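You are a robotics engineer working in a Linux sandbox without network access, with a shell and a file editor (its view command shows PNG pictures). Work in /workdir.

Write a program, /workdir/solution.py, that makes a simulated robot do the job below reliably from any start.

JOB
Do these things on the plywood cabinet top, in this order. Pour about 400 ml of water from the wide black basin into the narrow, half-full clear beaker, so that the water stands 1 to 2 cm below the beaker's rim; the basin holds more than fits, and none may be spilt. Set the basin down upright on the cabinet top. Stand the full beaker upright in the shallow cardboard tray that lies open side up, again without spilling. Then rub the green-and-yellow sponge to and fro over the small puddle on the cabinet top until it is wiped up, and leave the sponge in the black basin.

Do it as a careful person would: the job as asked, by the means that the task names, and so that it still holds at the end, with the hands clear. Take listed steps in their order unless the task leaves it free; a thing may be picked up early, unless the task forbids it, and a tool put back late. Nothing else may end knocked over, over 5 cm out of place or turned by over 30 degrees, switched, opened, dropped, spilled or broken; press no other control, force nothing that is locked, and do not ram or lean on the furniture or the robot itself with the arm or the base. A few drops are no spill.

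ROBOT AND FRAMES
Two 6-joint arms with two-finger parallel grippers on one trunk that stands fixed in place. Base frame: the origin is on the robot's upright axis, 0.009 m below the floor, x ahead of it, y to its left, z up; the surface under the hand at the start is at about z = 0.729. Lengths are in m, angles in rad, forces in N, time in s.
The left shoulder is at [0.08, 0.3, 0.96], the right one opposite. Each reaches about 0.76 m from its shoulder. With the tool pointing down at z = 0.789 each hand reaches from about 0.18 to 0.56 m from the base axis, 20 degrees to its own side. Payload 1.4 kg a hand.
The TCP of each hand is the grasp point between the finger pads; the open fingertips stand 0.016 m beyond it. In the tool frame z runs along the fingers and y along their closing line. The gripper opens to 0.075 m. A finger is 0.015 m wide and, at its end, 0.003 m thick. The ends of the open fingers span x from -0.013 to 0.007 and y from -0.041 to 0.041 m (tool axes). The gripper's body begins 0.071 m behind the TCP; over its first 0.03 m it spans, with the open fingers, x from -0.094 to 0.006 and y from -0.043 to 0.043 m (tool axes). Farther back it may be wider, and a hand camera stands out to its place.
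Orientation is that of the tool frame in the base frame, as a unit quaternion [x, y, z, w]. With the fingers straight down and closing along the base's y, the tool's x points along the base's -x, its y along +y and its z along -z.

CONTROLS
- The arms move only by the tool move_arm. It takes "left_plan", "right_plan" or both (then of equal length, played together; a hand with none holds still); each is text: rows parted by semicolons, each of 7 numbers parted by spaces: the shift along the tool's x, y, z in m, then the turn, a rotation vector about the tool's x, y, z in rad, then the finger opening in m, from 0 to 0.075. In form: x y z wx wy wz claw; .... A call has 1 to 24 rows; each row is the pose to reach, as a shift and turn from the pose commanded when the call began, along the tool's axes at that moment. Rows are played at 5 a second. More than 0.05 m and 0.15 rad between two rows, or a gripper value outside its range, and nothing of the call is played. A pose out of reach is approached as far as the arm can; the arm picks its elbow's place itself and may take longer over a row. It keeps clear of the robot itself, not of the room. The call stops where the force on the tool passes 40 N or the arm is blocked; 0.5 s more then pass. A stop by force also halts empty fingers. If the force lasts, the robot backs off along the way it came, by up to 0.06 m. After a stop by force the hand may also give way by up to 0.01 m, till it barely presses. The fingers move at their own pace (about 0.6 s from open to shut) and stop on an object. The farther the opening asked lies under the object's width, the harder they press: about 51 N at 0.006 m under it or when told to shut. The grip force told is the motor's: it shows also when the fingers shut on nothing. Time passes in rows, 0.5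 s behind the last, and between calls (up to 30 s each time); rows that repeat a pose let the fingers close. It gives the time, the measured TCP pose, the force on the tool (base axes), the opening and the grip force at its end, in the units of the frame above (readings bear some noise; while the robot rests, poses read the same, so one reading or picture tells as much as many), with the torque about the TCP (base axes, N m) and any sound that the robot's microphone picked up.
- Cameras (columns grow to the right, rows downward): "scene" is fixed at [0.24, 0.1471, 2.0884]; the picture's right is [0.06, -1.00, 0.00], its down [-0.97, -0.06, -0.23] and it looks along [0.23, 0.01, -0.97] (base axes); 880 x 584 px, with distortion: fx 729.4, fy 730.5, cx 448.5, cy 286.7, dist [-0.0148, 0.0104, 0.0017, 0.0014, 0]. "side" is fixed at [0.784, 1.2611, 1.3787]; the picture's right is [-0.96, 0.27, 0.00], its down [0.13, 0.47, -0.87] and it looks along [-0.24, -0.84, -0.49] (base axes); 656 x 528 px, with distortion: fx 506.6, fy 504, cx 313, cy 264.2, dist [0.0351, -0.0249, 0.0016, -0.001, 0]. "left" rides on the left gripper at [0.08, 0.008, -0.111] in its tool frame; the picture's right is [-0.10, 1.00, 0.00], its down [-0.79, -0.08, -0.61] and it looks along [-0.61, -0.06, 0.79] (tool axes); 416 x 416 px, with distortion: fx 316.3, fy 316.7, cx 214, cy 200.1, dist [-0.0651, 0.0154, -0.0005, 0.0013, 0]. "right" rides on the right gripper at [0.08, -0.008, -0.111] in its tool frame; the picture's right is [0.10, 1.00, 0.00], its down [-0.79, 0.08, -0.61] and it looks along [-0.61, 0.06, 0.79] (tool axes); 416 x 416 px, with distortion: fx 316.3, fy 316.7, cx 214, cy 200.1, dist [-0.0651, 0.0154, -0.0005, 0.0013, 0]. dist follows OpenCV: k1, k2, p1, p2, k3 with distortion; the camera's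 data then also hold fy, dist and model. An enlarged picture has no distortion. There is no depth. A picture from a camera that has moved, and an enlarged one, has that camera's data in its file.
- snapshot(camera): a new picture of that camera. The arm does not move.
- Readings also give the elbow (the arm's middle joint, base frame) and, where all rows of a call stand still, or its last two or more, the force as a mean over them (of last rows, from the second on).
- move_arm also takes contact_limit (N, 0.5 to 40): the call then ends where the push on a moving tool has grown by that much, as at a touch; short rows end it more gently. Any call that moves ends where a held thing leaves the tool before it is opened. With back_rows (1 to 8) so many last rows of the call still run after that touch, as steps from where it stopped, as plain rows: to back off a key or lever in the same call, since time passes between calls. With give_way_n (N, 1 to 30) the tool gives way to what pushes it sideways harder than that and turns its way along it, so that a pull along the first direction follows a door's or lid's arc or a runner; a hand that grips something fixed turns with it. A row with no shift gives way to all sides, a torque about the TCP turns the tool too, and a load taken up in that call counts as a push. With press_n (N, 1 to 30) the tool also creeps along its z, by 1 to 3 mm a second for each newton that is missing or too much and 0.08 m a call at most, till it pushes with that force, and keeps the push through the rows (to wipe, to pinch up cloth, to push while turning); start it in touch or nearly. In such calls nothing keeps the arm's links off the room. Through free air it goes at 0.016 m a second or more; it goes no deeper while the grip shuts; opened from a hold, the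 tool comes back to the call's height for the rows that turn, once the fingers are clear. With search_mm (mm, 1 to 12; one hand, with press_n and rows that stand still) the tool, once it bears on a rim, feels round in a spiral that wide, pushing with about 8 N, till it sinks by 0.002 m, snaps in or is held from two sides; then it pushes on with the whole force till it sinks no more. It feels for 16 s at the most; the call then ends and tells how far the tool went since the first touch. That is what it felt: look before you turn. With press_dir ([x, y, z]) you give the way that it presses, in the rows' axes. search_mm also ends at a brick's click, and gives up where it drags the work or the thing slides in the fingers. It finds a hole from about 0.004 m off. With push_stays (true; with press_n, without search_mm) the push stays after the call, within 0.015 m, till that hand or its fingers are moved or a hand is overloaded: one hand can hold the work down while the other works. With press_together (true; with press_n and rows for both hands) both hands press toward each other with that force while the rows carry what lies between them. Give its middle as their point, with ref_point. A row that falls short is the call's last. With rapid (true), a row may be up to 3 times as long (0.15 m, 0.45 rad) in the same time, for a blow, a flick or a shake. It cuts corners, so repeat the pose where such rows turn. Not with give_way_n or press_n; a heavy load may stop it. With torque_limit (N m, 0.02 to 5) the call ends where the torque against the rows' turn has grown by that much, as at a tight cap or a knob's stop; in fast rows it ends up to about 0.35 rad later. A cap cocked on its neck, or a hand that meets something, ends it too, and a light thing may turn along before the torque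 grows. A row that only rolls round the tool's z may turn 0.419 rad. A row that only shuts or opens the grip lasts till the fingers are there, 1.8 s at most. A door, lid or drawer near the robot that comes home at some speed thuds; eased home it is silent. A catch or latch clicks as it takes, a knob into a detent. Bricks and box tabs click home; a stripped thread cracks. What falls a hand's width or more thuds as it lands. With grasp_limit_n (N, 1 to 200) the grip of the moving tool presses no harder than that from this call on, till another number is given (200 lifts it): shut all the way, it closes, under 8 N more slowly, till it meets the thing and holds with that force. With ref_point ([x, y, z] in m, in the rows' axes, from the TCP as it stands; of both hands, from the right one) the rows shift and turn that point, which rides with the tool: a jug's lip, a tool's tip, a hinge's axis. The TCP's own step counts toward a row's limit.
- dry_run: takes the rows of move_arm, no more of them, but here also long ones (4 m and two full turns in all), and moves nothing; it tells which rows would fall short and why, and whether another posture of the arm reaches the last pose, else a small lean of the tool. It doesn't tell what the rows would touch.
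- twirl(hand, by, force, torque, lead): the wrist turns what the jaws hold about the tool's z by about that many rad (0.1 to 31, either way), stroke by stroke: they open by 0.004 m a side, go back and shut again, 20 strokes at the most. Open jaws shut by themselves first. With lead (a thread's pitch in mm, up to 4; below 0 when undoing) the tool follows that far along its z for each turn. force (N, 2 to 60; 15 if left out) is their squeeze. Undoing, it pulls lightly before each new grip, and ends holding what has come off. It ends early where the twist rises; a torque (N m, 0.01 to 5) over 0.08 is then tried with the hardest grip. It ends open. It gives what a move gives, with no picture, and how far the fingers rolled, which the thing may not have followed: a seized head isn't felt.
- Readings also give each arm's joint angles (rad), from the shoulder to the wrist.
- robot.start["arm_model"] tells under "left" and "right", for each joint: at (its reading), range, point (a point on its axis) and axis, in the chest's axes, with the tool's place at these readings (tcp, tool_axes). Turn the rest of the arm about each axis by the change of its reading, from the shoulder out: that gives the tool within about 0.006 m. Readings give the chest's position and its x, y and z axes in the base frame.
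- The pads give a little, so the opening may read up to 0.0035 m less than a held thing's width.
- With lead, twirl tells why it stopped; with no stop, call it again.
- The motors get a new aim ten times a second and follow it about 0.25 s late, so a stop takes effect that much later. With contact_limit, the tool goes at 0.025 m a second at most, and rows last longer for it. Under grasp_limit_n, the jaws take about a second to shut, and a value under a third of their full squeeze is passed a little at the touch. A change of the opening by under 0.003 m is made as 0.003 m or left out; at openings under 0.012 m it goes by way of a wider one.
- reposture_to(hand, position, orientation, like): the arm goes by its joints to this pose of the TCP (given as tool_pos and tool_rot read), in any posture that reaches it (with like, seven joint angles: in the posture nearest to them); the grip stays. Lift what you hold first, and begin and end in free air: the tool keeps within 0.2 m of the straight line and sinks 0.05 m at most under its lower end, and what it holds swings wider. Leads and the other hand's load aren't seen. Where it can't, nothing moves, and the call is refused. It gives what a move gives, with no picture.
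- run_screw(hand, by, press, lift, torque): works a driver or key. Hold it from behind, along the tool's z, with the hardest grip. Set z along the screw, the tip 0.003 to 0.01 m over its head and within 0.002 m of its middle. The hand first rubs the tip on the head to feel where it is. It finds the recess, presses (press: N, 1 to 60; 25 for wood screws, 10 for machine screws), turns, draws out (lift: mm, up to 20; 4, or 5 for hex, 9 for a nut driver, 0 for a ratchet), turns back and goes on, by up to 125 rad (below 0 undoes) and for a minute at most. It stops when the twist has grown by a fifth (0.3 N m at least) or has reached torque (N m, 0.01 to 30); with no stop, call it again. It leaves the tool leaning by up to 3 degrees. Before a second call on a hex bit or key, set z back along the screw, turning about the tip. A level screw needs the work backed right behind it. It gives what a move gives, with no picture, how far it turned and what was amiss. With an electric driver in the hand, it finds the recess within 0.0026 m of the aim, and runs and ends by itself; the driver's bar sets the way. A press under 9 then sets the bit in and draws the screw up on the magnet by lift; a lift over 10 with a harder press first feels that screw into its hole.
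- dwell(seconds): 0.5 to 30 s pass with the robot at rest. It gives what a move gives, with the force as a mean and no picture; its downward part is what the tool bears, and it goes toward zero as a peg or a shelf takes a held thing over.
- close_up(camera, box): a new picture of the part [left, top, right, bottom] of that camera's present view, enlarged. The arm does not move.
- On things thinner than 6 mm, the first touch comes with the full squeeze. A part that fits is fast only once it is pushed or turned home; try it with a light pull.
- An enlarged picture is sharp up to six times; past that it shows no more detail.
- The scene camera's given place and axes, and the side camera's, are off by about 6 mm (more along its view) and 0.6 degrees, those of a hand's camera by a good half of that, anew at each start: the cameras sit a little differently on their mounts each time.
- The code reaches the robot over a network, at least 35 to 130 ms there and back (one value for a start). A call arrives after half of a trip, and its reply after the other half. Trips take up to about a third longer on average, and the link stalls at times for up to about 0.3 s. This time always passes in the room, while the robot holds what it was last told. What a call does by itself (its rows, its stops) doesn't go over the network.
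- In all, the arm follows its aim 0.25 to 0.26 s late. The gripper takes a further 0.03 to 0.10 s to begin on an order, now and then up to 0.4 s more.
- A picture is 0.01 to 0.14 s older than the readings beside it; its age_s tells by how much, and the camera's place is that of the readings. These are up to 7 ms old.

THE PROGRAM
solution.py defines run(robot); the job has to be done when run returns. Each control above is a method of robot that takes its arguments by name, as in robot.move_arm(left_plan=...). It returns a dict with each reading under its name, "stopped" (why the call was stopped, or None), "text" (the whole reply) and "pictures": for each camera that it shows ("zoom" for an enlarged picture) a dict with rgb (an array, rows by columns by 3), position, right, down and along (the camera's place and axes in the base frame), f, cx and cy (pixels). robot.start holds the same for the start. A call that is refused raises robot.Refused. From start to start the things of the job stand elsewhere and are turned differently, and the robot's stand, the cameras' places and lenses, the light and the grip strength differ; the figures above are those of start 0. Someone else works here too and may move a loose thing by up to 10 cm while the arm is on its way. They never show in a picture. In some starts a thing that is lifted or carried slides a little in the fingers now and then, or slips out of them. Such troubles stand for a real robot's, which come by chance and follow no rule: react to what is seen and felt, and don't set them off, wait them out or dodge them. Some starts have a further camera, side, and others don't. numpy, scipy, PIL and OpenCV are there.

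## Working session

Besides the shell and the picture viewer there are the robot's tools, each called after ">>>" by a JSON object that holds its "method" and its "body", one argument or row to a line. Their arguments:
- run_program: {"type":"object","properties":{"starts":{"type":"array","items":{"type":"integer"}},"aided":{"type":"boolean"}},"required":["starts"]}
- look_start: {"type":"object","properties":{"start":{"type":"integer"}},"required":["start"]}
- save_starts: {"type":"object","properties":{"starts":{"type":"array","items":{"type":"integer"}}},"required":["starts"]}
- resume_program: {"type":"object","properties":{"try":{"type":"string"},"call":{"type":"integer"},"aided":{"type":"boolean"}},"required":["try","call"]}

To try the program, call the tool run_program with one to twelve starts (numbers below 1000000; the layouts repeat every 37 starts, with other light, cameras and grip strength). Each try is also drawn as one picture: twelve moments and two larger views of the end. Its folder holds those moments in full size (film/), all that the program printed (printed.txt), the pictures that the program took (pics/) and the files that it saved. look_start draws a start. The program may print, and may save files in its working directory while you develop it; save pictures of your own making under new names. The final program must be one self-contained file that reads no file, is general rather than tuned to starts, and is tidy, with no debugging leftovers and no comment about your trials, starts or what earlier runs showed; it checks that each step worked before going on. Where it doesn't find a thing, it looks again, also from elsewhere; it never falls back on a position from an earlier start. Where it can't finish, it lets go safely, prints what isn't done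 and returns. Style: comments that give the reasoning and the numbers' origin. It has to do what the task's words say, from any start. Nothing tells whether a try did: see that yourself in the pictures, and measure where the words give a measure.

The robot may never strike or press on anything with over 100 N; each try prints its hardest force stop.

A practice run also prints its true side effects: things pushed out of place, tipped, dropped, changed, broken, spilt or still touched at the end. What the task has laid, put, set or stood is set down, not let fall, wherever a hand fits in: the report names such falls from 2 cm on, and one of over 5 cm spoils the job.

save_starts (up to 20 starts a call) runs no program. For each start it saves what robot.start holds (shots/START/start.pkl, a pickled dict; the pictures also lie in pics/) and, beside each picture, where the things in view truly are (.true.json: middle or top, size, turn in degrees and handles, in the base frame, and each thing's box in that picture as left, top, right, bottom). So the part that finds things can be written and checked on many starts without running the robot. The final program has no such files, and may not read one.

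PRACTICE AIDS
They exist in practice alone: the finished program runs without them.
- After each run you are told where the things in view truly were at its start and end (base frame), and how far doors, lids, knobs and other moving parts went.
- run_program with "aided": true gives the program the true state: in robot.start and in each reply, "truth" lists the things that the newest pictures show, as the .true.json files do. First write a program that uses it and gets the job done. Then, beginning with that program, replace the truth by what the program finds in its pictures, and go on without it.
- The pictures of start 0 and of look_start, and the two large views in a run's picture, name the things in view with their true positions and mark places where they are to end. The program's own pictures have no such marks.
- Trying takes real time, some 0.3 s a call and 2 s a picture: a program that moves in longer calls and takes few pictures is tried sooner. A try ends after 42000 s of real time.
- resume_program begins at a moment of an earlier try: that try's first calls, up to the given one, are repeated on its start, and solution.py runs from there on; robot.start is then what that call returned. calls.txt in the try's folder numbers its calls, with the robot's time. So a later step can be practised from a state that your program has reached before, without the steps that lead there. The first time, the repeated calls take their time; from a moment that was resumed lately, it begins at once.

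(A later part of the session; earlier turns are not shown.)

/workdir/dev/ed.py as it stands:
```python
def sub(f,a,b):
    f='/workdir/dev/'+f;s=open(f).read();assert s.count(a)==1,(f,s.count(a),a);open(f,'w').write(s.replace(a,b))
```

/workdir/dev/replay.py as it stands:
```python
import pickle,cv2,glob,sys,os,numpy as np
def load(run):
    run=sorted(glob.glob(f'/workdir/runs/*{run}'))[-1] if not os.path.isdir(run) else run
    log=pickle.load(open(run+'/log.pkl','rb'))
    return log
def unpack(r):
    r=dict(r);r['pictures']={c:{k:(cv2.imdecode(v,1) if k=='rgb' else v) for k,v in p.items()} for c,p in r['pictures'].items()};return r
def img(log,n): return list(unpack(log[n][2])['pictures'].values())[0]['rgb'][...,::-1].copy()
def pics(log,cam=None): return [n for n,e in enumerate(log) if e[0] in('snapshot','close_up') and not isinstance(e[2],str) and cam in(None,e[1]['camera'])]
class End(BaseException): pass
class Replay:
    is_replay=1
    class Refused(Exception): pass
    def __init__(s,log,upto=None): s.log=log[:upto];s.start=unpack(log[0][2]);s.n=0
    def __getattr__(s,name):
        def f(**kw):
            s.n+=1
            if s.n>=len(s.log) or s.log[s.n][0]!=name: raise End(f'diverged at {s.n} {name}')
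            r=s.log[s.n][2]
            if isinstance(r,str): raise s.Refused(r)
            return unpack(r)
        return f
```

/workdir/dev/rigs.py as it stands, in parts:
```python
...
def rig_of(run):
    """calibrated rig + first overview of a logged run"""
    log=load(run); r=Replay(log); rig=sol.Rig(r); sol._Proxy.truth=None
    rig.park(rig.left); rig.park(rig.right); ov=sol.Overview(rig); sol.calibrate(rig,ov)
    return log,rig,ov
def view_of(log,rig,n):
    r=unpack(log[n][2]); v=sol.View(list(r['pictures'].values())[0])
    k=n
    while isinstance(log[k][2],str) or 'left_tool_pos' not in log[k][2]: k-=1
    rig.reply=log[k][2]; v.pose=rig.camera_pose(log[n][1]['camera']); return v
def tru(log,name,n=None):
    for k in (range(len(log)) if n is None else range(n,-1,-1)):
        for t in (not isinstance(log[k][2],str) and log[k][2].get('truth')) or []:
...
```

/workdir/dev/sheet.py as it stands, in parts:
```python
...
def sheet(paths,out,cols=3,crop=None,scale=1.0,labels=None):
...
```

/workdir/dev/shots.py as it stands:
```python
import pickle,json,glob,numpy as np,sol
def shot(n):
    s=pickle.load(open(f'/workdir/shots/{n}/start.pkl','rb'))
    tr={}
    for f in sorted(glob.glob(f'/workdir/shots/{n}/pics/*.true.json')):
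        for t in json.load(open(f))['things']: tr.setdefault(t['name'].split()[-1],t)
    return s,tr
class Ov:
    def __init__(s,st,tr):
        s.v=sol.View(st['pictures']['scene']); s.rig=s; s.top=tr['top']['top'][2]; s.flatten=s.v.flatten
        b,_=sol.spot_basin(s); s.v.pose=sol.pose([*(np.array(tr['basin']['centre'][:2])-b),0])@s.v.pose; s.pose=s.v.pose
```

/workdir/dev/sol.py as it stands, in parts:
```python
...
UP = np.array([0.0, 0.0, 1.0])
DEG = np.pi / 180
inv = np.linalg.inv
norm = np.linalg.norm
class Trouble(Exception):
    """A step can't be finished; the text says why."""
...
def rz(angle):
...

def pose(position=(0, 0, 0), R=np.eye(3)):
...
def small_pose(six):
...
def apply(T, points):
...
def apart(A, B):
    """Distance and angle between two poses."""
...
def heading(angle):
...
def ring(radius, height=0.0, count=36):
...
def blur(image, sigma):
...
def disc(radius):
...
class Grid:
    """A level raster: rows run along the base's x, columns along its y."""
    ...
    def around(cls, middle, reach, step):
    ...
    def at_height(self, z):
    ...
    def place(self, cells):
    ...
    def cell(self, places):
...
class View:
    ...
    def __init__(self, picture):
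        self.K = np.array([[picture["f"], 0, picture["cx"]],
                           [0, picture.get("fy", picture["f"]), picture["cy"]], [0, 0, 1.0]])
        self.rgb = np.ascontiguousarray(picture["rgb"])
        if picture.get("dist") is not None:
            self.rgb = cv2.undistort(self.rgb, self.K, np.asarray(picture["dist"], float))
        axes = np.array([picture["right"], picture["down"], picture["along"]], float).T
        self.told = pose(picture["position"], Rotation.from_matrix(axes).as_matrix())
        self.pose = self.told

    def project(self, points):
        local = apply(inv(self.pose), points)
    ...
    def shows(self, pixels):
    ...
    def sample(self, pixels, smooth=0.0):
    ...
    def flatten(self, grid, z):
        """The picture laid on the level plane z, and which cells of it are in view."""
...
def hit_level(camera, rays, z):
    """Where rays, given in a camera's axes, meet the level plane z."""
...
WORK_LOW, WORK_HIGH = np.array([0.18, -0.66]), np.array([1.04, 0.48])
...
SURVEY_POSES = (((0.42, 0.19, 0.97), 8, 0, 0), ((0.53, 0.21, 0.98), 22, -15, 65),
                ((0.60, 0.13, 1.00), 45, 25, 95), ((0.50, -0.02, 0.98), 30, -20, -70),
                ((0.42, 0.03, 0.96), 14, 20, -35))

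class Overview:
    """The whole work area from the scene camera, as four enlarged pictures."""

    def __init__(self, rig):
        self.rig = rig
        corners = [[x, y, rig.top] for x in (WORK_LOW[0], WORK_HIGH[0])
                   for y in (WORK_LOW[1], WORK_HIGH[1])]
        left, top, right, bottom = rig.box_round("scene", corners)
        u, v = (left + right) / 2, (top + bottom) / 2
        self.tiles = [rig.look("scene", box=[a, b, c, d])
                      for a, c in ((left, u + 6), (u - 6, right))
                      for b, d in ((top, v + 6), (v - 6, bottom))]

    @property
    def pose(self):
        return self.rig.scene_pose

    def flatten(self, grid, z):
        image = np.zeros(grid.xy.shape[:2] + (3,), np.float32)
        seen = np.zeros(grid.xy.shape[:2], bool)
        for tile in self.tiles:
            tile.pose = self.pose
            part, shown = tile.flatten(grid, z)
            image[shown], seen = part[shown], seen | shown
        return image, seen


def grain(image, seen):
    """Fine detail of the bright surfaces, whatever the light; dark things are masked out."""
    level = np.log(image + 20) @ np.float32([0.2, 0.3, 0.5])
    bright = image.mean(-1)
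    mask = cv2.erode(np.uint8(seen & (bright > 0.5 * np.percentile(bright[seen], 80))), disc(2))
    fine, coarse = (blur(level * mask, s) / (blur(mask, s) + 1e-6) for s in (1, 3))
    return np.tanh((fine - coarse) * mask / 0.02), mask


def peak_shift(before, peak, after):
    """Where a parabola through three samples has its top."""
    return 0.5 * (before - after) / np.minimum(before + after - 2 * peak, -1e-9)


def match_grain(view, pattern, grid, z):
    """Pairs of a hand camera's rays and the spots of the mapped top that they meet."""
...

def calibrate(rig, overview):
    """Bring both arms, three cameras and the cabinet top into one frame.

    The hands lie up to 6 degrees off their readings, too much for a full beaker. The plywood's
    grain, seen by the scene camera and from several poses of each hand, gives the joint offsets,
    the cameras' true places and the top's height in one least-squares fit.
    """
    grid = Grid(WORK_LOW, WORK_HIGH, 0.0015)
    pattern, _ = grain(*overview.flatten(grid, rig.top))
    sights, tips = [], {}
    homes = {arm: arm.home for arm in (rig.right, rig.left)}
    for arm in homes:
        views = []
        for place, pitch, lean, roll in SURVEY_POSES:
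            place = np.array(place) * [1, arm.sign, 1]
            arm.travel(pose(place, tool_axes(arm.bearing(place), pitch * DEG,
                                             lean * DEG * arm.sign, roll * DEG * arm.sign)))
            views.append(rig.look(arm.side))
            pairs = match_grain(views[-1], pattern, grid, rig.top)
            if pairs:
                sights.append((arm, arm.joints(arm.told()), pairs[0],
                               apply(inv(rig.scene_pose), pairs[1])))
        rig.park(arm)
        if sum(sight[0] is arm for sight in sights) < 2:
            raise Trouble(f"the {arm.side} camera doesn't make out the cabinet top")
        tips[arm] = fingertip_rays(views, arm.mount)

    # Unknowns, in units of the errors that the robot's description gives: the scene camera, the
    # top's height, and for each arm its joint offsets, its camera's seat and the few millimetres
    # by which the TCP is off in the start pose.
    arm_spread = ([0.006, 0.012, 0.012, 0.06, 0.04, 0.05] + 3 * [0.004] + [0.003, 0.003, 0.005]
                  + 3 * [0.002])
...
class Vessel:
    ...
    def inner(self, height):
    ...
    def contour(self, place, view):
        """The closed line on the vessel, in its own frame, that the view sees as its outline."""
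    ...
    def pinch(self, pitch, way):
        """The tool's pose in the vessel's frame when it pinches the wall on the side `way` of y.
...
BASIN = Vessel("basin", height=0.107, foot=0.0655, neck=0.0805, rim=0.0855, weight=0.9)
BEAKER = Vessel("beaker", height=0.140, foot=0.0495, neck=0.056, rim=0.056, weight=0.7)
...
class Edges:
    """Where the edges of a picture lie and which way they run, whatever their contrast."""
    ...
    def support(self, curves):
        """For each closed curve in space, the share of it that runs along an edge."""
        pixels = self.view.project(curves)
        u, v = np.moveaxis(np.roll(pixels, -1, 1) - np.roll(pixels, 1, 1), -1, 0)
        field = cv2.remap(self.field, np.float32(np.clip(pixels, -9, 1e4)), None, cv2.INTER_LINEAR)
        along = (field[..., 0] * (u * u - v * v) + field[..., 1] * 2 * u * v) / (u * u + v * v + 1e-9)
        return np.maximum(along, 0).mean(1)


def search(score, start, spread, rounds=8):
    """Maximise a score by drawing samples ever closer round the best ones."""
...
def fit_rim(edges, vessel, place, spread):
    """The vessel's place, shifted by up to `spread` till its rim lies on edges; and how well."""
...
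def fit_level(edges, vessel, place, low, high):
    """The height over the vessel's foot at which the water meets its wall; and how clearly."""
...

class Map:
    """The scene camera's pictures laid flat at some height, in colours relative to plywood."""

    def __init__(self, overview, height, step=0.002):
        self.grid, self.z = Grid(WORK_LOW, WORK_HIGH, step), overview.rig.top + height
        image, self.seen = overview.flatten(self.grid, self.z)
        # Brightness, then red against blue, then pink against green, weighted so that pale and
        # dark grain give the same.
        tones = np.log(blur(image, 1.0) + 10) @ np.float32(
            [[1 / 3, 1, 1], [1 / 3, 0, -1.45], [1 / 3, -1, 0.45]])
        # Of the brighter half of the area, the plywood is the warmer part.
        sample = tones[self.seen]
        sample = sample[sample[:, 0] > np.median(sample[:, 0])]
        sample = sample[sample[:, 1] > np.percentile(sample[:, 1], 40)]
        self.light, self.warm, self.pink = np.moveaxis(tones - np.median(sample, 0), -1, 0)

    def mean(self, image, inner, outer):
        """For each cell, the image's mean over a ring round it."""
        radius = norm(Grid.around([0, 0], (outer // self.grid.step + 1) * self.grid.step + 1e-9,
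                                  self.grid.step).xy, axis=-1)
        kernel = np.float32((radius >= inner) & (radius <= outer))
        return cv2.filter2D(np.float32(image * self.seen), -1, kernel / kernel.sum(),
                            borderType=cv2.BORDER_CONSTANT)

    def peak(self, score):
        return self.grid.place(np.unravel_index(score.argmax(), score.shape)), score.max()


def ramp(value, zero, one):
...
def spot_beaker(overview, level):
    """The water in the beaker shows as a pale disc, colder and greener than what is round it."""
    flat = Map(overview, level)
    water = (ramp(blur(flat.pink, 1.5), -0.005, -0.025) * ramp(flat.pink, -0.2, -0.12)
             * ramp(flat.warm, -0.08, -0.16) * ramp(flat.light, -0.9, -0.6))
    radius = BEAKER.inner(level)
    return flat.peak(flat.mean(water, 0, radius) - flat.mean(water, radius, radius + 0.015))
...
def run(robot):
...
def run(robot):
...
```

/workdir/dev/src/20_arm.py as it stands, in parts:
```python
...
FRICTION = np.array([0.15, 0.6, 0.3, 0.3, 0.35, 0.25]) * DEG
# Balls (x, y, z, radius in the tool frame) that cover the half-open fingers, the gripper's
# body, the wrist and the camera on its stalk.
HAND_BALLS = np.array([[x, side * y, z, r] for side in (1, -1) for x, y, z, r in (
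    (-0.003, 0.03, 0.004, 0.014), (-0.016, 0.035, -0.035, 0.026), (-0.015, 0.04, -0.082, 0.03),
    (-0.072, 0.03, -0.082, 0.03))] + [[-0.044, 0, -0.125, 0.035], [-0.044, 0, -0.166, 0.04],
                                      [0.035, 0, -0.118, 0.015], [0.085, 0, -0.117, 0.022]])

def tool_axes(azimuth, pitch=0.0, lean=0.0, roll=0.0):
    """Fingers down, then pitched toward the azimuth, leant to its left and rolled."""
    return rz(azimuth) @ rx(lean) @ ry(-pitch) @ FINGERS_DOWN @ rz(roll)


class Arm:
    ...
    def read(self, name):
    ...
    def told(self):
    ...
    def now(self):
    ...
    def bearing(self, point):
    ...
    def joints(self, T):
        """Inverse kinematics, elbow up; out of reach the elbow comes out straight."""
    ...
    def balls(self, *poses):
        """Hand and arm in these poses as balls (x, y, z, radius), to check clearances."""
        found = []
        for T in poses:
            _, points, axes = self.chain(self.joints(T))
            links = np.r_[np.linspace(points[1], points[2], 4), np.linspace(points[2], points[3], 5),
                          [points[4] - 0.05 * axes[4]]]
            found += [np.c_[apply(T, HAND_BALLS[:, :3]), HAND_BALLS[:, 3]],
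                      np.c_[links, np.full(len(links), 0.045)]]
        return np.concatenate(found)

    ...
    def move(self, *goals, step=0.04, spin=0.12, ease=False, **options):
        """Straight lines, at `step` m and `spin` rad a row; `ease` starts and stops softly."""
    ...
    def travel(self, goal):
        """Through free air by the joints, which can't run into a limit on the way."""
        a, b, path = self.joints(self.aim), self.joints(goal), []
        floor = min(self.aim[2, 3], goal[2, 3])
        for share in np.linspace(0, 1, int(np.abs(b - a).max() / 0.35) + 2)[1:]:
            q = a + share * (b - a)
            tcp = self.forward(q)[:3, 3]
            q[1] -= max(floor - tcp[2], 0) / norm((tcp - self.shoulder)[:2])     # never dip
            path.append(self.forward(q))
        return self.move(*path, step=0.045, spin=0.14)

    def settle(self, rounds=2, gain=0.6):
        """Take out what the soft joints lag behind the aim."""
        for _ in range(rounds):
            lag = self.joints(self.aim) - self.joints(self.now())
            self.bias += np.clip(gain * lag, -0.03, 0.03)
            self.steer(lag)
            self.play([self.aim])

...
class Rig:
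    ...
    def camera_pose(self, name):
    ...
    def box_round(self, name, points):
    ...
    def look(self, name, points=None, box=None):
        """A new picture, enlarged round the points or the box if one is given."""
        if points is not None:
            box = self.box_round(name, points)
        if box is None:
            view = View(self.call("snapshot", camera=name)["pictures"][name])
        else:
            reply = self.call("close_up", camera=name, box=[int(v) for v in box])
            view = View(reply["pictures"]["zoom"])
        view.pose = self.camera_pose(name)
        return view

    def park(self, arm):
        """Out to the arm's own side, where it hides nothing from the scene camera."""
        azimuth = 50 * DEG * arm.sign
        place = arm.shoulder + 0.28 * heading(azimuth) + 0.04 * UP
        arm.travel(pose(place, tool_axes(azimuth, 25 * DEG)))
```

```bash
cd /workdir/dev; python3 - <<'EOF'
from ed import sub
f='src/20_arm.py'
s=open(f).read()
a=s.index('# Balls (x, y, z, radius in the tool');b=s.index('def tool_axes')
s=s[:a]+'''# Balls (x, y, z, radius in the tool frame) that cover a shut finger, and those that cover the
# gripper's body, the wrist and the camera on its stalk.
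FINGER_BALLS = np.array([[-0.002, 0.002, 0.010, 0.007], [-0.005, 0.004, -0.008, 0.011],
                         [-0.012, 0.007, -0.032, 0.017], [-0.020, 0.008, -0.060, 0.024]])
BODY_BALLS = np.array([[x, side * y, -0.092, 0.027] for side in (1, -1)
                       for x, y in ((-0.017, 0.04), (-0.072, 0.025))]
                      + [[-0.044, 0, -0.125, 0.035], [-0.044, 0, -0.166, 0.04],
                         [0.02, 0, -0.118, 0.012], [0.05, 0, -0.118, 0.012],
                         [0.085, 0, -0.117, 0.022]])


'''+s[b:]
open(f,'w').write(s)
sub(f,'''        found = []
        for T in poses:''','''        finger = FINGER_BALLS + [0, self.claw / 2, 0, 0]
        hand, found = np.r_[finger, finger * [1, -1, 1, 1], BODY_BALLS], []
        for T in poses:''')
sub(f,'''            found += [np.c_[apply(T, HAND_BALLS[:, :3]), HAND_BALLS[:, 3]],
                      np.c_[links, np.full(len(links), 0.045)]]''','''            found += [np.c_[apply(T, hand[:, :3]), hand[:, 3]],
                      np.c_[links, np.full(len(links), 0.045)]]''')
sub(f,'''        view.pose = self.camera_pose(name)
        return view
''','''        view.pose = self.camera_pose(name)
        view.balls = np.concatenate([arm.balls(arm.now()) for arm in self.arms.values()])
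        return view
''')
f='src/10_geometry.py'
sub(f,'''        self.pose = self.told
''','''        self.pose = self.told
        self.balls = np.zeros((0, 4))       # the arms at that moment
''')
open(f,'a').write('''
def hidden(eye, points, balls):
    """Which of the points lie behind one of the balls (x, y, z, radius), seen from the eye."""
    balls = balls[norm(balls[:, :3] - eye, axis=1) > 1.5 * balls[:, 3]]     # not its own housing
    to_point, to_ball = points - eye, balls[:, :3] - eye
    share = np.clip(to_point @ to_ball.T / (to_point ** 2).sum(1)[:, None], 0, 1)
    return (norm(share[..., None] * to_point[:, None] - to_ball, axis=-1) < balls[:, 3]).any(1)


''')
f='src/50_see.py'
sub(f,'''        """For each closed curve in space, the share of it that runs along an edge."""
        pixels = self.view.project(curves)
''','''        """For each of some like, closed curves: how much of what is in view runs along an edge."""
        pixels = self.view.project(curves)
        shown = self.view.shows(pixels[0]) & ~hidden(self.view.pose[:3, 3], curves[0], self.view.balls)
''')
sub(f,"        return np.maximum(along, 0).mean(1)\n","        return np.maximum(along, 0) @ shown / max(shown.sum(), len(shown) / 4)\n")
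sub(f,'''(ramp(blur(flat.pink, 1.5), -0.005, -0.025) * ramp(flat.pink, -0.2, -0.12)
             * ramp(flat.warm, -0.08, -0.16) * ramp(flat.light, -0.9, -0.6))''','''(ramp(blur(flat.pink, 1.5), -0.015, -0.035) * ramp(flat.pink, -0.2, -0.12)
             * ramp(flat.warm, -0.04, -0.09) * ramp(flat.light, -0.7, -0.5)
             * ramp(flat.light, 0.1, 0.0))''')
sub(f,'''class Map:''','''def fit_held(views, vessel, place, pivot):
    """A held vessel's true place: the expected one, turned about the grip and shifted a little."""
    spread = np.array(3 * [14 * DEG] + 3 * [0.008])

    def moved(points, changes):
        turns = Rotation.from_rotvec(changes[:, :3]).as_matrix()
        return (points - pivot) @ turns.transpose(0, 2, 1) + pivot + changes[:, None, 3:]

    change = np.zeros(6)
    for size, reach in ((0.005, 1.0), (0.002, 0.4), (0.0007, 0.15)):
        guess = pose(pivot) @ small_pose(change) @ pose(-pivot) @ place
        lines = [(Edges(view, pivot, size), apply(place, vessel.contour(guess, view)))
                 for view in views]

        def score(changes):
            # The small cost settles what the pictures leave open, such as the spin.
            return (np.mean([edges.support(moved(line, changes)) for edges, line in lines], 0)
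                    - 0.01 * ((changes / spread) ** 2).sum(1))

        change, support = search(score, change, reach * spread, rounds=14)
    return pose(pivot) @ small_pose(change) @ pose(-pivot) @ place, support


class Map:''')
open(f,'a').write('''

def spot_tray(overview):
    """The open tray's place. Its unbleached inside is pinker than plywood and other cardboard."""
    flat = Map(overview, TRAY_WALL, step=0.004)
    card = (ramp(flat.pink, 0.004, 0.014) * ramp(flat.pink, 0.09, 0.06)
            * ramp(np.abs(flat.warm + 0.03), 0.11, 0.07) * ramp(flat.light, -0.8, -0.5))
    offsets, found = Grid.around([0, 0], 0.22 + 1e-9, flat.grid.step).at_height(0), []
    for angle in np.arange(0, 180, 2) * DEG:
        out = (np.abs(offsets @ rz(angle))[..., :2] - TRAY_HALF - 0.004).max(-1)
        inside, border = out < 0, (out >= 0) & (out < 0.02)
        kernel = np.float32(inside / inside.sum() - 0.5 * border / border.sum())
        middle, fit = flat.peak(cv2.filter2D(np.float32(card * flat.seen), -1, kernel,
                                             borderType=cv2.BORDER_CONSTANT))
        found.append((pose([*middle, overview.rig.top + TRAY_FLOOR], rz(angle)), fit))
    return max(found, key=lambda entry: entry[1])


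def green(image):
    level = np.log(image + 10)
    return level[..., 1] - np.maximum(level[..., 0], level[..., 2] + 0.1) > 0.1


def spot_sponge(source, grid, top):
    """The sponge's place on the top (x along it), from its green face; None if there is none."""
    image, seen = source.flatten(grid, top + SPONGE[2] - 0.002)
    mask = cv2.morphologyEx(np.uint8(green(blur(image, 1.0)) & seen), cv2.MORPH_OPEN, disc(2))
    for outline in cv2.findContours(mask, cv2.RETR_EXTERNAL, cv2.CHAIN_APPROX_NONE)[0]:
        points = np.float32(grid.place(outline[:, 0, ::-1]))
        middle, size, angle = cv2.minAreaRect(points)
        if (np.abs(np.sort(size)[::-1] - SPONGE[:2]).max() < 0.009
                and cv2.contourArea(points) > 0.85 * size[0] * size[1]):
            return pose([*middle, top], rz((angle + 90 * (size[1] > size[0])) * DEG))
    return None
''')
open('src/40_vessel.py','a').write('''TRAY_HALF, TRAY_WALL, TRAY_FLOOR = np.array([0.106, 0.15]), 0.037, 0.004
SPONGE = np.array([0.09, 0.06, 0.032])
''')
sub('rigs.py',"v.pose=rig.camera_pose(log[n][1]['camera']); return v","""v.pose=rig.camera_pose(log[n][1]['camera'])
    for a in rig.arms.values(): a.claw=float(a.read('opening'))
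    v.balls=np.concatenate([a.balls(a.now()) for a in rig.arms.values()]); return v""")
open('rigs.py','a').write('''
def draw(v,curves,h=520):
    k=h/v.rgb.shape[0]; im=cv2.resize(v.rgb[...,::-1],None,fx=k,fy=k,interpolation=cv2.INTER_CUBIC)
    for c,col in zip(curves,[(0,255,0),(0,0,255),(255,0,0),(0,255,255)]*3):
        hid=sol.hidden(v.pose[:3,3],c,v.balls)
        for p,x in zip((v.project(c)+.5)*k-.5,hid): cv2.circle(im,tuple(int(a*16) for a in np.clip(p,-99,9999)),18,(255,0,255) if x else col,-1,cv2.LINE_AA,4)
    return im
''')
EOF
./mk.sh e5.py; python3 - <<'EOF'
from shots import *
from sol import *
out=[]
for n in range(40):
    st,tr=shot(n); ov=Ov(st,tr)
    k,sk=spot_beaker(ov,0.075); T,s=spot_tray(ov); S=spot_sponge(ov,Grid(WORK_LOW,WORK_HIGH,0.001),ov.top)
    out.append('%d %.0f %.2f|%.0f %.0f %.2f|%s'%(n,norm(k-tr['beaker']['centre'][:2])*1e3,sk,norm(T[:2,3]-tr['hollow']['top'][:2])*1e3,(np.arctan2(T[1,0],T[0,0])/DEG-tr['hollow']['yaw']+90)%180-90,s,S is not None and round(norm(S[:2,3]-tr['sponge']['centre'][:2])*1e3)))
print('; '.join(out))
from rigs import *
from sheet import sheet
import time
log,rig,ov=rig_of('008_start19')
ims=[]
for ns in ((57,59),(84,86)):
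    vs=[view_of(log,rig,n) for n in ns]; T=rig.left.now(); P=T@inv(BASIN.pinch(45*DEG,1))
    for use in (vs[1:],vs):
        t=time.time(); F,s=fit_held(use,BASIN,P,T[:3,3]); tb=tru(log,'basin',ns[1])
        print(round(time.time()-t,1),round(s,2),np.degrees(np.arccos(F[2,2])).round(1),tb['tilt'],((apply(F,[0,0,.0535])-tb['centre'])*1e3).round(1))
    ims+=[draw(v,[apply(F,BASIN.contour(F,v))],440) for v in vs]
sheet(ims,'sh0.png',2)
EOF
```

```text
0 4 0.88|67 -72 0.62|2; 1 5 0.90|9 -1 0.81|False; 2 2 0.89|17 -1 0.80|False; 3 4 0.88|14 -2 0.69|3; 4 4 0.79|7 0 0.61|False; 5 3 0.87|19 -1 0.73|1; 6 2 0.88|13 -1 0.84|False; 7 0 0.85|18 -1 0.74|2; 8 5 0.87|80 -58 0.59|2; 9 5 0.89|13 -2 0.77|False; 10 4 0.89|14 -2 0.79|3; 11 4 0.88|9 -6 0.70|2; 12 3 0.83|6 0 0.87|False; 13 3 0.84|11 -1 0.68|2; 14 1 0.92|18 0 0.79|2; 15 4 0.86|57 -90 0.70|2; 16 7 0.90|16 -1 0.77|5; 17 1 0.76|8 -2 0.77|2; 18 1 0.91|17 -2 0.72|1; 19 3 0.84|3 1 0.83|2; 20 3 0.76|13 2 0.81|4; 21 5 0.82|10 -1 0.80|3; 22 5 0.83|6 -3 0.85|6; 23 5 0.54|13 -2 0.52|2; 24 1 0.80|58 87 0.61|3; 25 6 0.87|20 -1 0.81|7; 26 4 0.87|16 0 0.73|False; 27 5 0.86|9 1 0.87|False; 28 2 0.87|18 1 0.78|False; 29 3 0.82|14 0 0.70|2; 30 4 0.87|10 1 0.82|3; 31 2 0.89|15 -1 0.72|1; 32 2 0.74|5 0 0.84|False; 33 2 0.77|17 -2 0.65|1; 34 7 0.78|65 -87 0.61|4; 35 4 0.90|5 -1 0.77|3; 36 1 0.88|16 -4 0.72|1; 37 2 0.85|58 -90 0.69|0; 38 2 0.88|15 -1 0.82|1; 39 2 0.86|15 -1 0.81|False
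0.3 0.68 29.0 30 [2.7 3.4 2.9]
0.4 0.6 29.8 30 [ 0.5  1.6 -1.7]
0.3 0.62 47.4 48 [ 0.6 -0.9 -9.9]
0.4 0.58 48.5 48 [-0.6  2.8 -0.8]
```

View /workdir/dev/sh0.png

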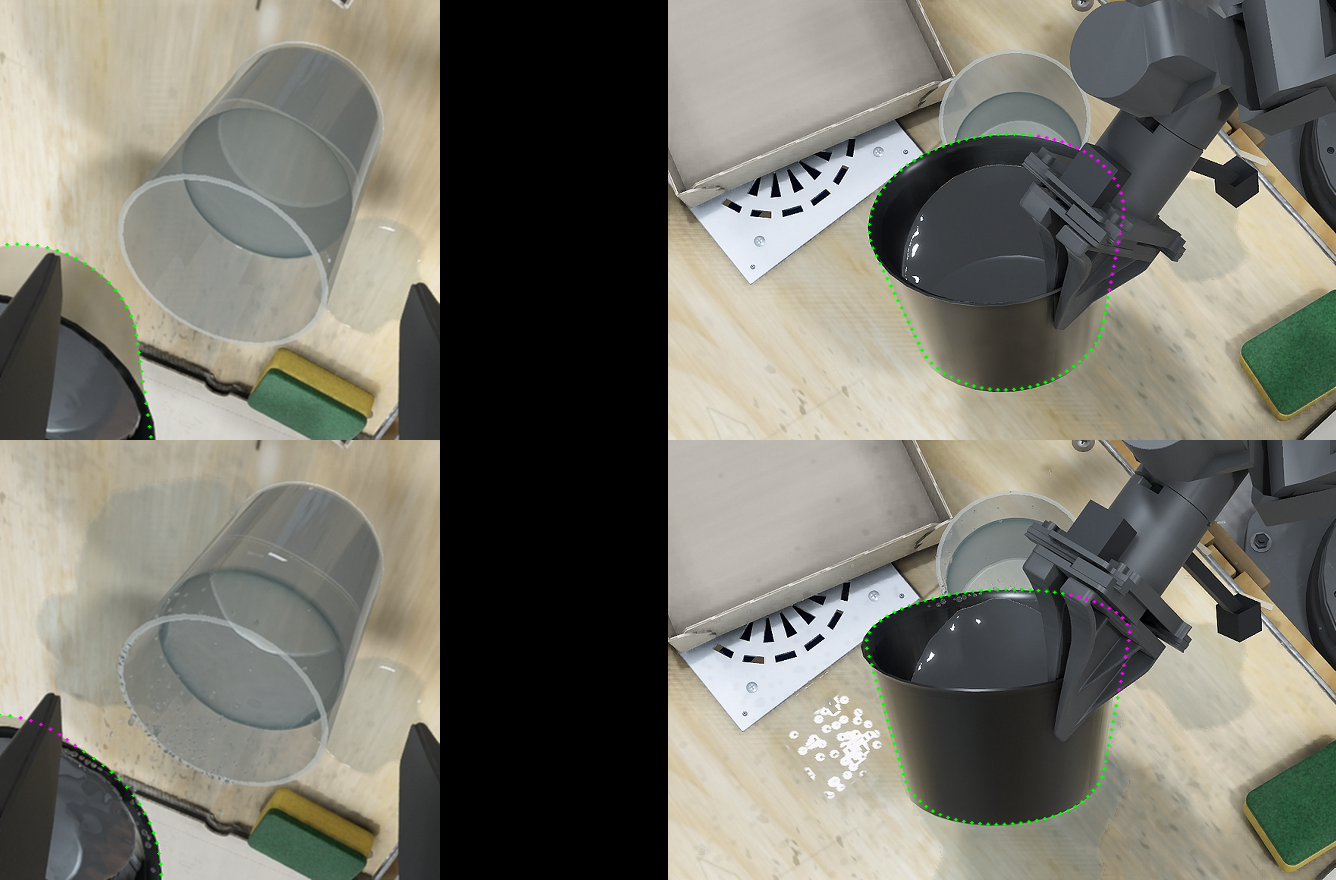

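```bash
cd /workdir/dev; python3 - <<'EOF'
from rigs import *
from sol import *
from sheet import sheet
log,rig,ov=rig_of('008_start19')
sets=[]
for ns in ((57,59),(84,86)):
    vs=[view_of(log,rig,n) for n in ns]; T=rig.left.now(); P=T@inv(BASIN.pinch(45*DEG,1)); F,s=fit_held(vs,BASIN,P,T[:3,3])
    v=vs[1]; E=Edges(v,T[:3,3],0.0005)
    # radius of silhouette generator vs height on the free side
    eye=apply(inv(F),v.pose[:3,3]); out=[]
    for z in np.arange(0.02,0.107,0.008):
        best=[]
        for sgn in (1,-1):
            th=np.arctan2(eye[1],eye[0])+sgn*np.arccos((0.0655+eye[2]*0.16)/norm(eye[:2])); rs=np.arange(0.06,0.092,0.0002)
            px=v.project(apply(F,rs[:,None]*heading(th)+z*UP)); g=np.gradient(np.log(v.sample(px[None],1.0)[0].mean(-1)+30)); best.append(round(rs[g.argmax()]*1e3,1))
        out.append((round(z*1e3),*best))
    print(np.array(out).T)
K=pose([*tru(log,'beaker')['centre'][:2],rig.top]); ims=[]
def lev(log,rig,n):
    v=view_of(log,rig,n); E=Edges(v,K[:3,3]+0.14*UP); P,s=fit_rim(E,BEAKER,K,np.array([.008,.008,.008 if log[n][1]['camera']!='scene' else 0])); l,c=fit_level(E,BEAKER,P,0.06,0.135)
    print(n,((P-K)[:3,3]*1e3).round(1),round(s,2),round(l*1e3,1),round(c,2))
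    return draw(v,[apply(P,ring(.056,.14,40)),apply(P,ring(BEAKER.inner(l),l,40)),apply(P,ring(.0495,0,40))],480)[:,:480]
for n in (57,76,84,95,97,105):
    im=lev(log,rig,n)
    if n in (57,97): ims.append(im)
log,rig,ov=rig_of('010_start19')
for n in (55,63,65,75):
    im=lev(log,rig,n)
    if n in (55,65): ims.append(im)
sheet(ims,'sh0.png',4)
EOF
```

```text
[[ 20.   28.   36.   44.   52.   60.   68.   76.   84.   92.  100. ]
 [ 60.   60.   70.2  79.6  89.4  66.   62.8  61.4  61.2  61.8  73. ]
 [ 60.8  71.4  72.4  73.6  74.8  61.8  68.4  73.8  78.4  81.4  84.4]]
[[ 20.   28.   36.   44.   52.   60.   68.   76.   84.   92.  100. ]
 [ 65.   66.6  64.8  66.2  67.6  68.6  78.8  89.4  78.6  68.8  74.8]
 [ 68.6  69.6  89.2  81.6  86.   91.8  76.8  78.4  69.   80.6  87. ]]
57 [-1.7 -0.1  2.9] 0.79 74.5 0.75
76 [-1.6  0.1  2.6] 0.65 83.5 0.6
84 [-1.6  0.1  2.5] 0.63 100.3 0.6
95 [-1.5  0.5  2.2] 0.62 112.3 0.63
97 [-1.5  0.5  2.2] 0.61 111.8 0.67
105 [-0.4  0.4  0. ] 0.58 111.5 0.69
55 [-1.2  2.   1. ] 0.73 74.0 0.62
63 [-2.   2.6  1.3] 0.7 117.5 0.55
65 [-1.   1.8  0.8] 0.7 118.8 0.53
75 [-0.4 -0.3  0. ] 0.65 119.0 0.69
```

View /workdir/dev/sh0.png

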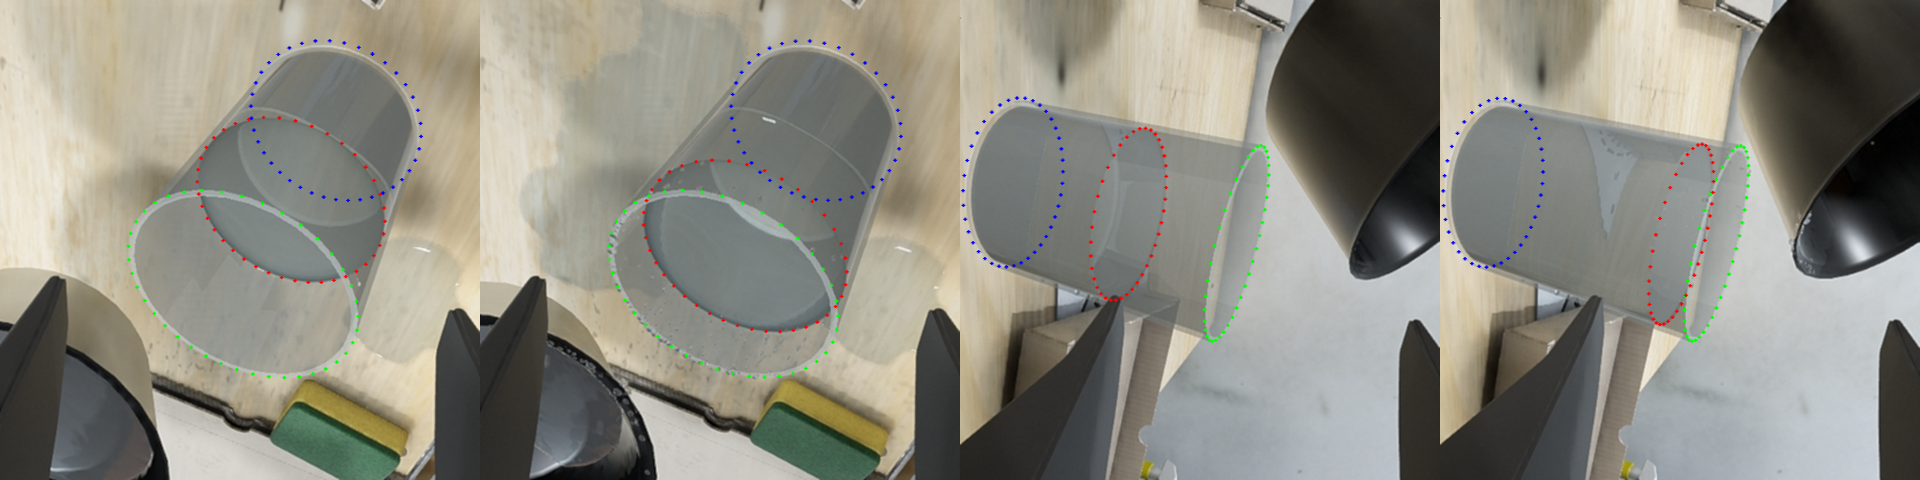

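```bash
cd /workdir/dev; cp -r src src_ctx1; python3 - <<'EOF'
from ed import sub
f='src/20_arm.py'
s=open(f).read()
a=s.index('    def park(self, arm):')
s=s[:a].rstrip()+'\n\n\n'
s=s.replace('''    def settle(self, rounds''','''    def tucked(self, azimuth):
        place = self.shoulder + 0.28 * heading(azimuth) + 0.04 * UP
        return pose(place, tool_axes(azimuth, 25 * DEG))

    def reach_out(self, goal):
        """Swing round drawn in, then stretch, so as not to sweep over the tall things aside."""
        stop = self.travel(self.tucked(self.joints(goal)[0])) or self.travel(goal)
        if stop:
            raise Trouble(f"the {self.side} arm was stopped: {stop}")

    def park(self):
        """Draw in and swing out to the side, where the arm hides nothing from the scene camera."""
        goal = self.tucked(50 * DEG * self.sign)
        if apart(self.aim, goal)[0] > 0.03:
            self.travel(self.tucked(self.joints(self.aim)[0]))
            self.travel(goal)

    def settle(self, rounds''')
s=s.replace("self.move(*path, step=0.045, spin=0.14)","self.move(*path)")
open(f,'w').write(s)
f='src/30_calib.py'
s=open(f).read()
a=s.index('class Overview');b=s.index('def grain')
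s=s[:a]+'''class Overview:
    """Pictures that together cover the work area, taken with the arms out of the way."""

    def __init__(self, rig, by_hand=False):
        self.top = rig.top
        for arm in rig.arms.values():
            arm.park()
        if by_hand:
            self.tiles = [view for arm in rig.arms.values() for view, _ in survey(rig, arm)]
            return
        corners = [[x, y, rig.top] for x in (WORK_LOW[0], WORK_HIGH[0])
                   for y in (WORK_LOW[1], WORK_HIGH[1])]
        left, top, right, bottom = rig.box_round("scene", corners)
        u, v = (left + right) / 2, (top + bottom) / 2
        self.tiles = [rig.look("scene", box=[a, b, c, d])
                      for a, c in ((left, u + 6), (u - 6, right))
                      for b, d in ((top, v + 6), (v - 6, bottom))]

    def flatten(self, grid, z):
        image = np.zeros(grid.xy.shape[:2] + (3,), np.float32)
        seen = np.zeros(grid.xy.shape[:2], bool)
        for tile in self.tiles:
            part, shown = tile.flatten(grid, z)
            image[shown], seen = part[shown], seen | shown
        return image, seen


def survey(rig, arm):
    """The hand camera's pictures of the top, each with the joint angles as read."""
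    found = []
    for place, pitch, lean, roll in SURVEY_POSES:
        place = np.array(place) * [1, arm.sign, 1]
        arm.travel(pose(place, tool_axes(arm.bearing(place), pitch * DEG,
                                         lean * DEG * arm.sign, roll * DEG * arm.sign)))
        found.append((rig.look(arm.side), arm.joints(arm.told())))
    arm.park()
    return found


'''+s[b:]
a=s.index('        views = []\n');b=s.index('        if sum(sight[0] is arm')
s=s[:a]+'''        views, angles = zip(*survey(rig, arm))
        for view, q in zip(views, angles):
            pairs = match_grain(view, pattern, grid, rig.top)
            if pairs:
                sights.append((arm, q, pairs[0], apply(inv(rig.scene_pose), pairs[1])))
'''+s[b:]
s=s.replace('def calibrate(rig, overview):','def calibrate(rig):').replace('grain(*overview.flatten(','grain(*Overview(rig).flatten(')
open(f,'w').write(s)
f='src/50_see.py'
s=open(f).read().replace('overview.rig.top','overview.top')
s=s.replace('''    def peak(self, score):''','''    def plywood(self):
        """The bare top, wet or dry: the largest stretch in the colours of the wood."""
        light, warm, pink = (blur(tone, 1.5) for tone in (self.light, self.warm, self.pink))
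        wood = (self.seen & (light > -0.45) & (warm > -0.075) & (warm < 0.2)
                & (pink > -0.04) & (pink < 0.009 + 0.1 * np.maximum(warm, 0)))
        wood = cv2.morphologyEx(cv2.medianBlur(np.uint8(wood), 5), cv2.MORPH_OPEN, disc(4))
        parts, _ = ndimage.label(wood)
        largest = parts == np.bincount(parts.ravel(), minlength=2)[1:].argmax() + 1
        return cv2.morphologyEx(np.uint8(largest), cv2.MORPH_CLOSE, disc(8)) > 0      # knots

    def depth_in(self, mask):
        """How far each cell lies inside the mask, in metres; negative outside."""
        distance = ndimage.distance_transform_edt
        return (distance(mask) - distance(~mask)) * self.grid.step

    def peak(self, score):''')
open(f,'w').write(s)
sub('shots.py',"s.rig=s; ","")
sub('rigs.py',"rig.park(rig.left); rig.park(rig.right); ov=sol.Overview(rig); sol.calibrate(rig,ov)","sol.calibrate(rig); ov=sol.Overview(rig)")
open('e0.py','w').write('def run(robot): pass\n')
EOF
./mk.sh e0.py; python3 - <<'EOF'
from shots import *
from sol import *
from sheet import sheet
X=[];Y=[];ims=[]
for n in range(40):
    st,tr=shot(n); ov=Ov(st,tr); C=pose(tr['top']['top'],rz((tr['top']['yaw']+90)*DEG))
    m=Map(ov,0); w=m.plywood(); d=norm(m.grid.xy-apply(C,[-.275,-.16,0])[:2],axis=-1)
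    t=np.dstack([blur(x,1.5) for x in (m.light,m.warm,m.pink)]); inner=m.depth_in(w)>0.01
    bg=t[inner&(d>0.08)&(d<0.3)]; X.append(bg-np.median(bg,0)); Y.append(t[d<0.02]-np.median(bg,0))
    if n in (0,4,6,9,13,22,23,33):
        f=np.uint8(ov.flatten(m.grid,ov.top)[0][...,::-1]).copy(); cv2.drawContours(f,cv2.findContours(np.uint8(w),cv2.RETR_LIST,1)[0],-1,(0,0,255),1); f[np.abs(d-0.02)<0.001]=(255,0,0); ims.append(f[::-1,::-1].copy())
X=np.concatenate(X);Y=np.concatenate(Y); mu=np.median(Y,0); w=np.linalg.solve(np.cov(X.T),mu); w/=w@mu
print(mu,w,(X@w).std(),np.percentile(X@w,[95,99]),np.percentile(Y@w,[5,25,75]))
sheet(ims,'sh0.png',4,scale=0.8)
EOF
```

```text
[-0.1117 -0.0361 -0.0122] [ -2.2373  -4.6895 -47.7299] 0.34753838033305906 [0.6366 1.1475] [0.5727 0.8148 1.1086]
```

View /workdir/dev/sh0.png

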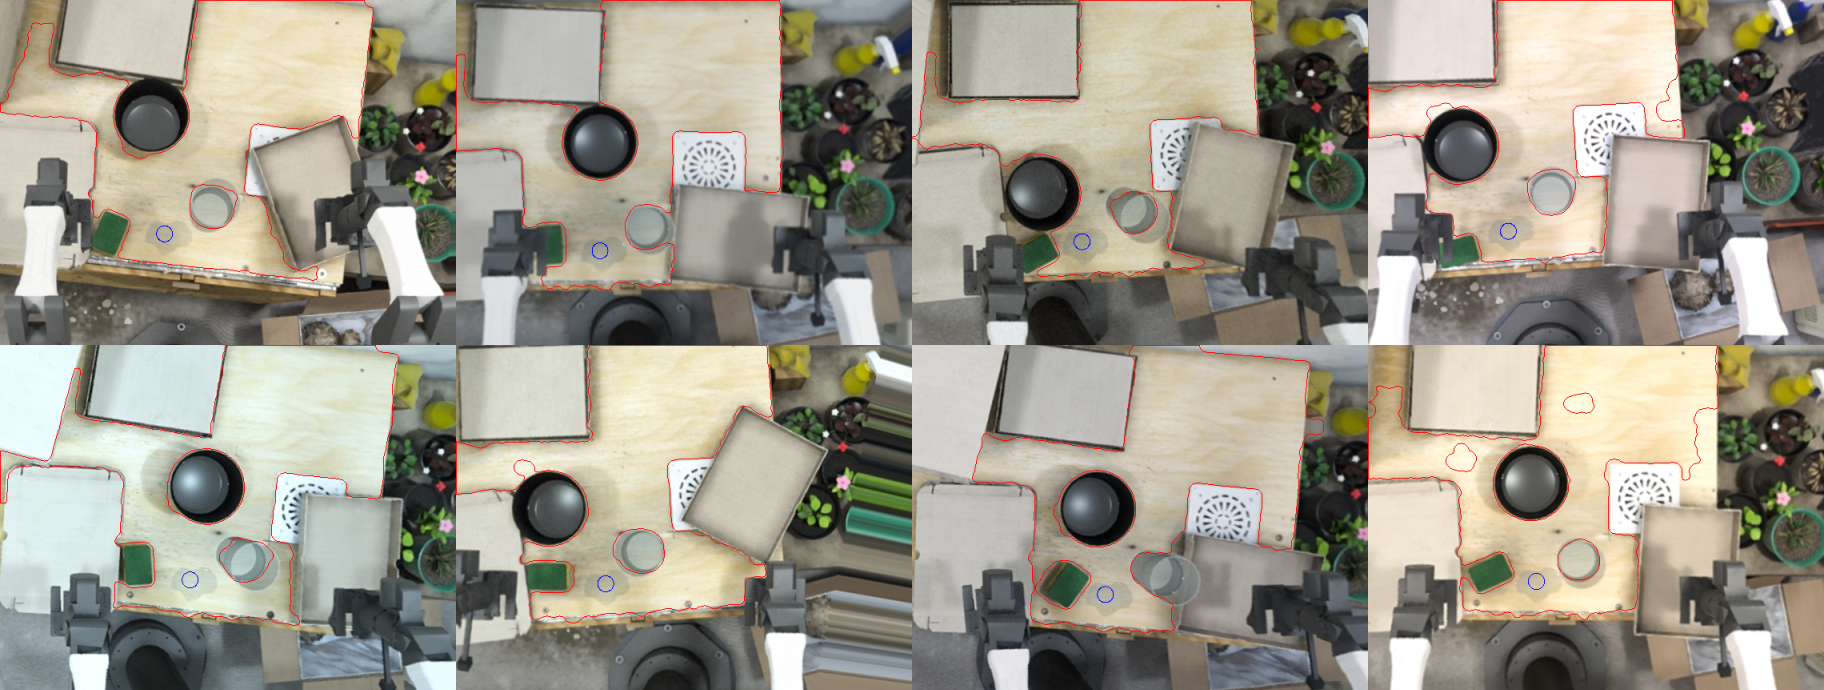

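```bash
cd /workdir/dev; python3 - <<'EOF'
from shots import *
from sol import *
from sheet import sheet
X=[];Y=[];keep=[]
for n in range(40):
    st,tr=shot(n); ov=Ov(st,tr); C=pose(tr['top']['top'],rz((tr['top']['yaw']+90)*DEG))
    m=Map(ov,0); w=m.plywood(); d=norm(m.grid.xy-apply(C,[-.267,-.18,0])[:2],axis=-1)
    K=pose([*tr['beaker']['centre'][:2],ov.top]); sh=hit_level(ov.pose,apply(inv(ov.pose),BEAKER.outline(K,0.002)),ov.top); w=np.uint8(w); cv2.fillConvexPoly(w,cv2.convexHull(np.int32(m.grid.cell(sh)[:,::-1])),0)
    inner=m.depth_in(w>0)>0.008
    t=np.dstack([blur(x,2.5) for x in (m.light,m.warm,m.pink)])
    bg=np.dstack([m.mean(x*inner,0.065,0.11)/(m.mean(inner,0.065,0.11)+1e-6) for x in np.moveaxis(t,-1,0)])
    X.append((t-bg)[inner&(d>0.075)&(d<0.4)]); Y.append((t-bg)[d<0.025]); keep.append((m,inner,d))
X=np.concatenate(X);Y=np.concatenate(Y); mu=np.median(Y,0); w=np.linalg.solve(np.cov(X.T),mu); w/=w@mu
print(mu,w,(X@w).std(),np.percentile(X@w,[95,99]),np.percentile(Y@w,[5,25,75]))
ims=[];out=[]
for n,(m,inner,d) in enumerate(keep):
    wet=blur(np.dstack([m.light,m.warm,m.pink])@w,2)
    av=lambda a,b: m.mean(wet*inner,a,b)/(m.mean(inner,a,b)+1e-3)
    sc=(av(0,0.035)-av(0.06,0.09))*(m.mean(inner,0,0.035)>0.8)
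    out.append('%.2f/%.2f'%(sc[d<0.03].max(),sc[d>0.07].max()))
    if n in (0,4,6,9,13,22,23,33): ims.append(cv2.applyColorMap(np.uint8(np.clip((wet+1)/3,0,1)*255*inner)[::-1,::-1].copy(),cv2.COLORMAP_TURBO)[90:,60:460])
print(*out); sheet(ims,'sh0.png',4,scale=0.9)
EOF
```

```text
[-0.054  -0.0565 -0.009 ] [ -3.0738  -8.0753 -42.0407] 0.334887594953842 [0.4742 0.8805] [0.2609 0.7756 1.149 ]
1.15/0.54 1.29/0.50 1.12/0.79 1.21/0.74 1.27/0.98 1.24/0.74 1.16/0.60 1.40/0.60 1.22/0.48 1.31/1.29 1.42/0.76 0.97/0.56 1.08/0.67 0.92/0.81 1.11/0.77 1.21/0.45 1.15/0.62 1.21/0.82 1.09/0.82 1.21/0.92 1.16/0.72 1.20/0.63 1.19/0.56 1.34/0.86 1.15/0.72 1.09/0.67 1.16/0.96 1.42/0.95 1.47/0.76 0.98/0.61 1.12/0.72 1.18/0.65 0.97/0.86 0.87/1.06 1.20/0.62 1.11/0.73 1.30/0.72 0.92/0.61 1.09/0.52 1.17/0.72
```

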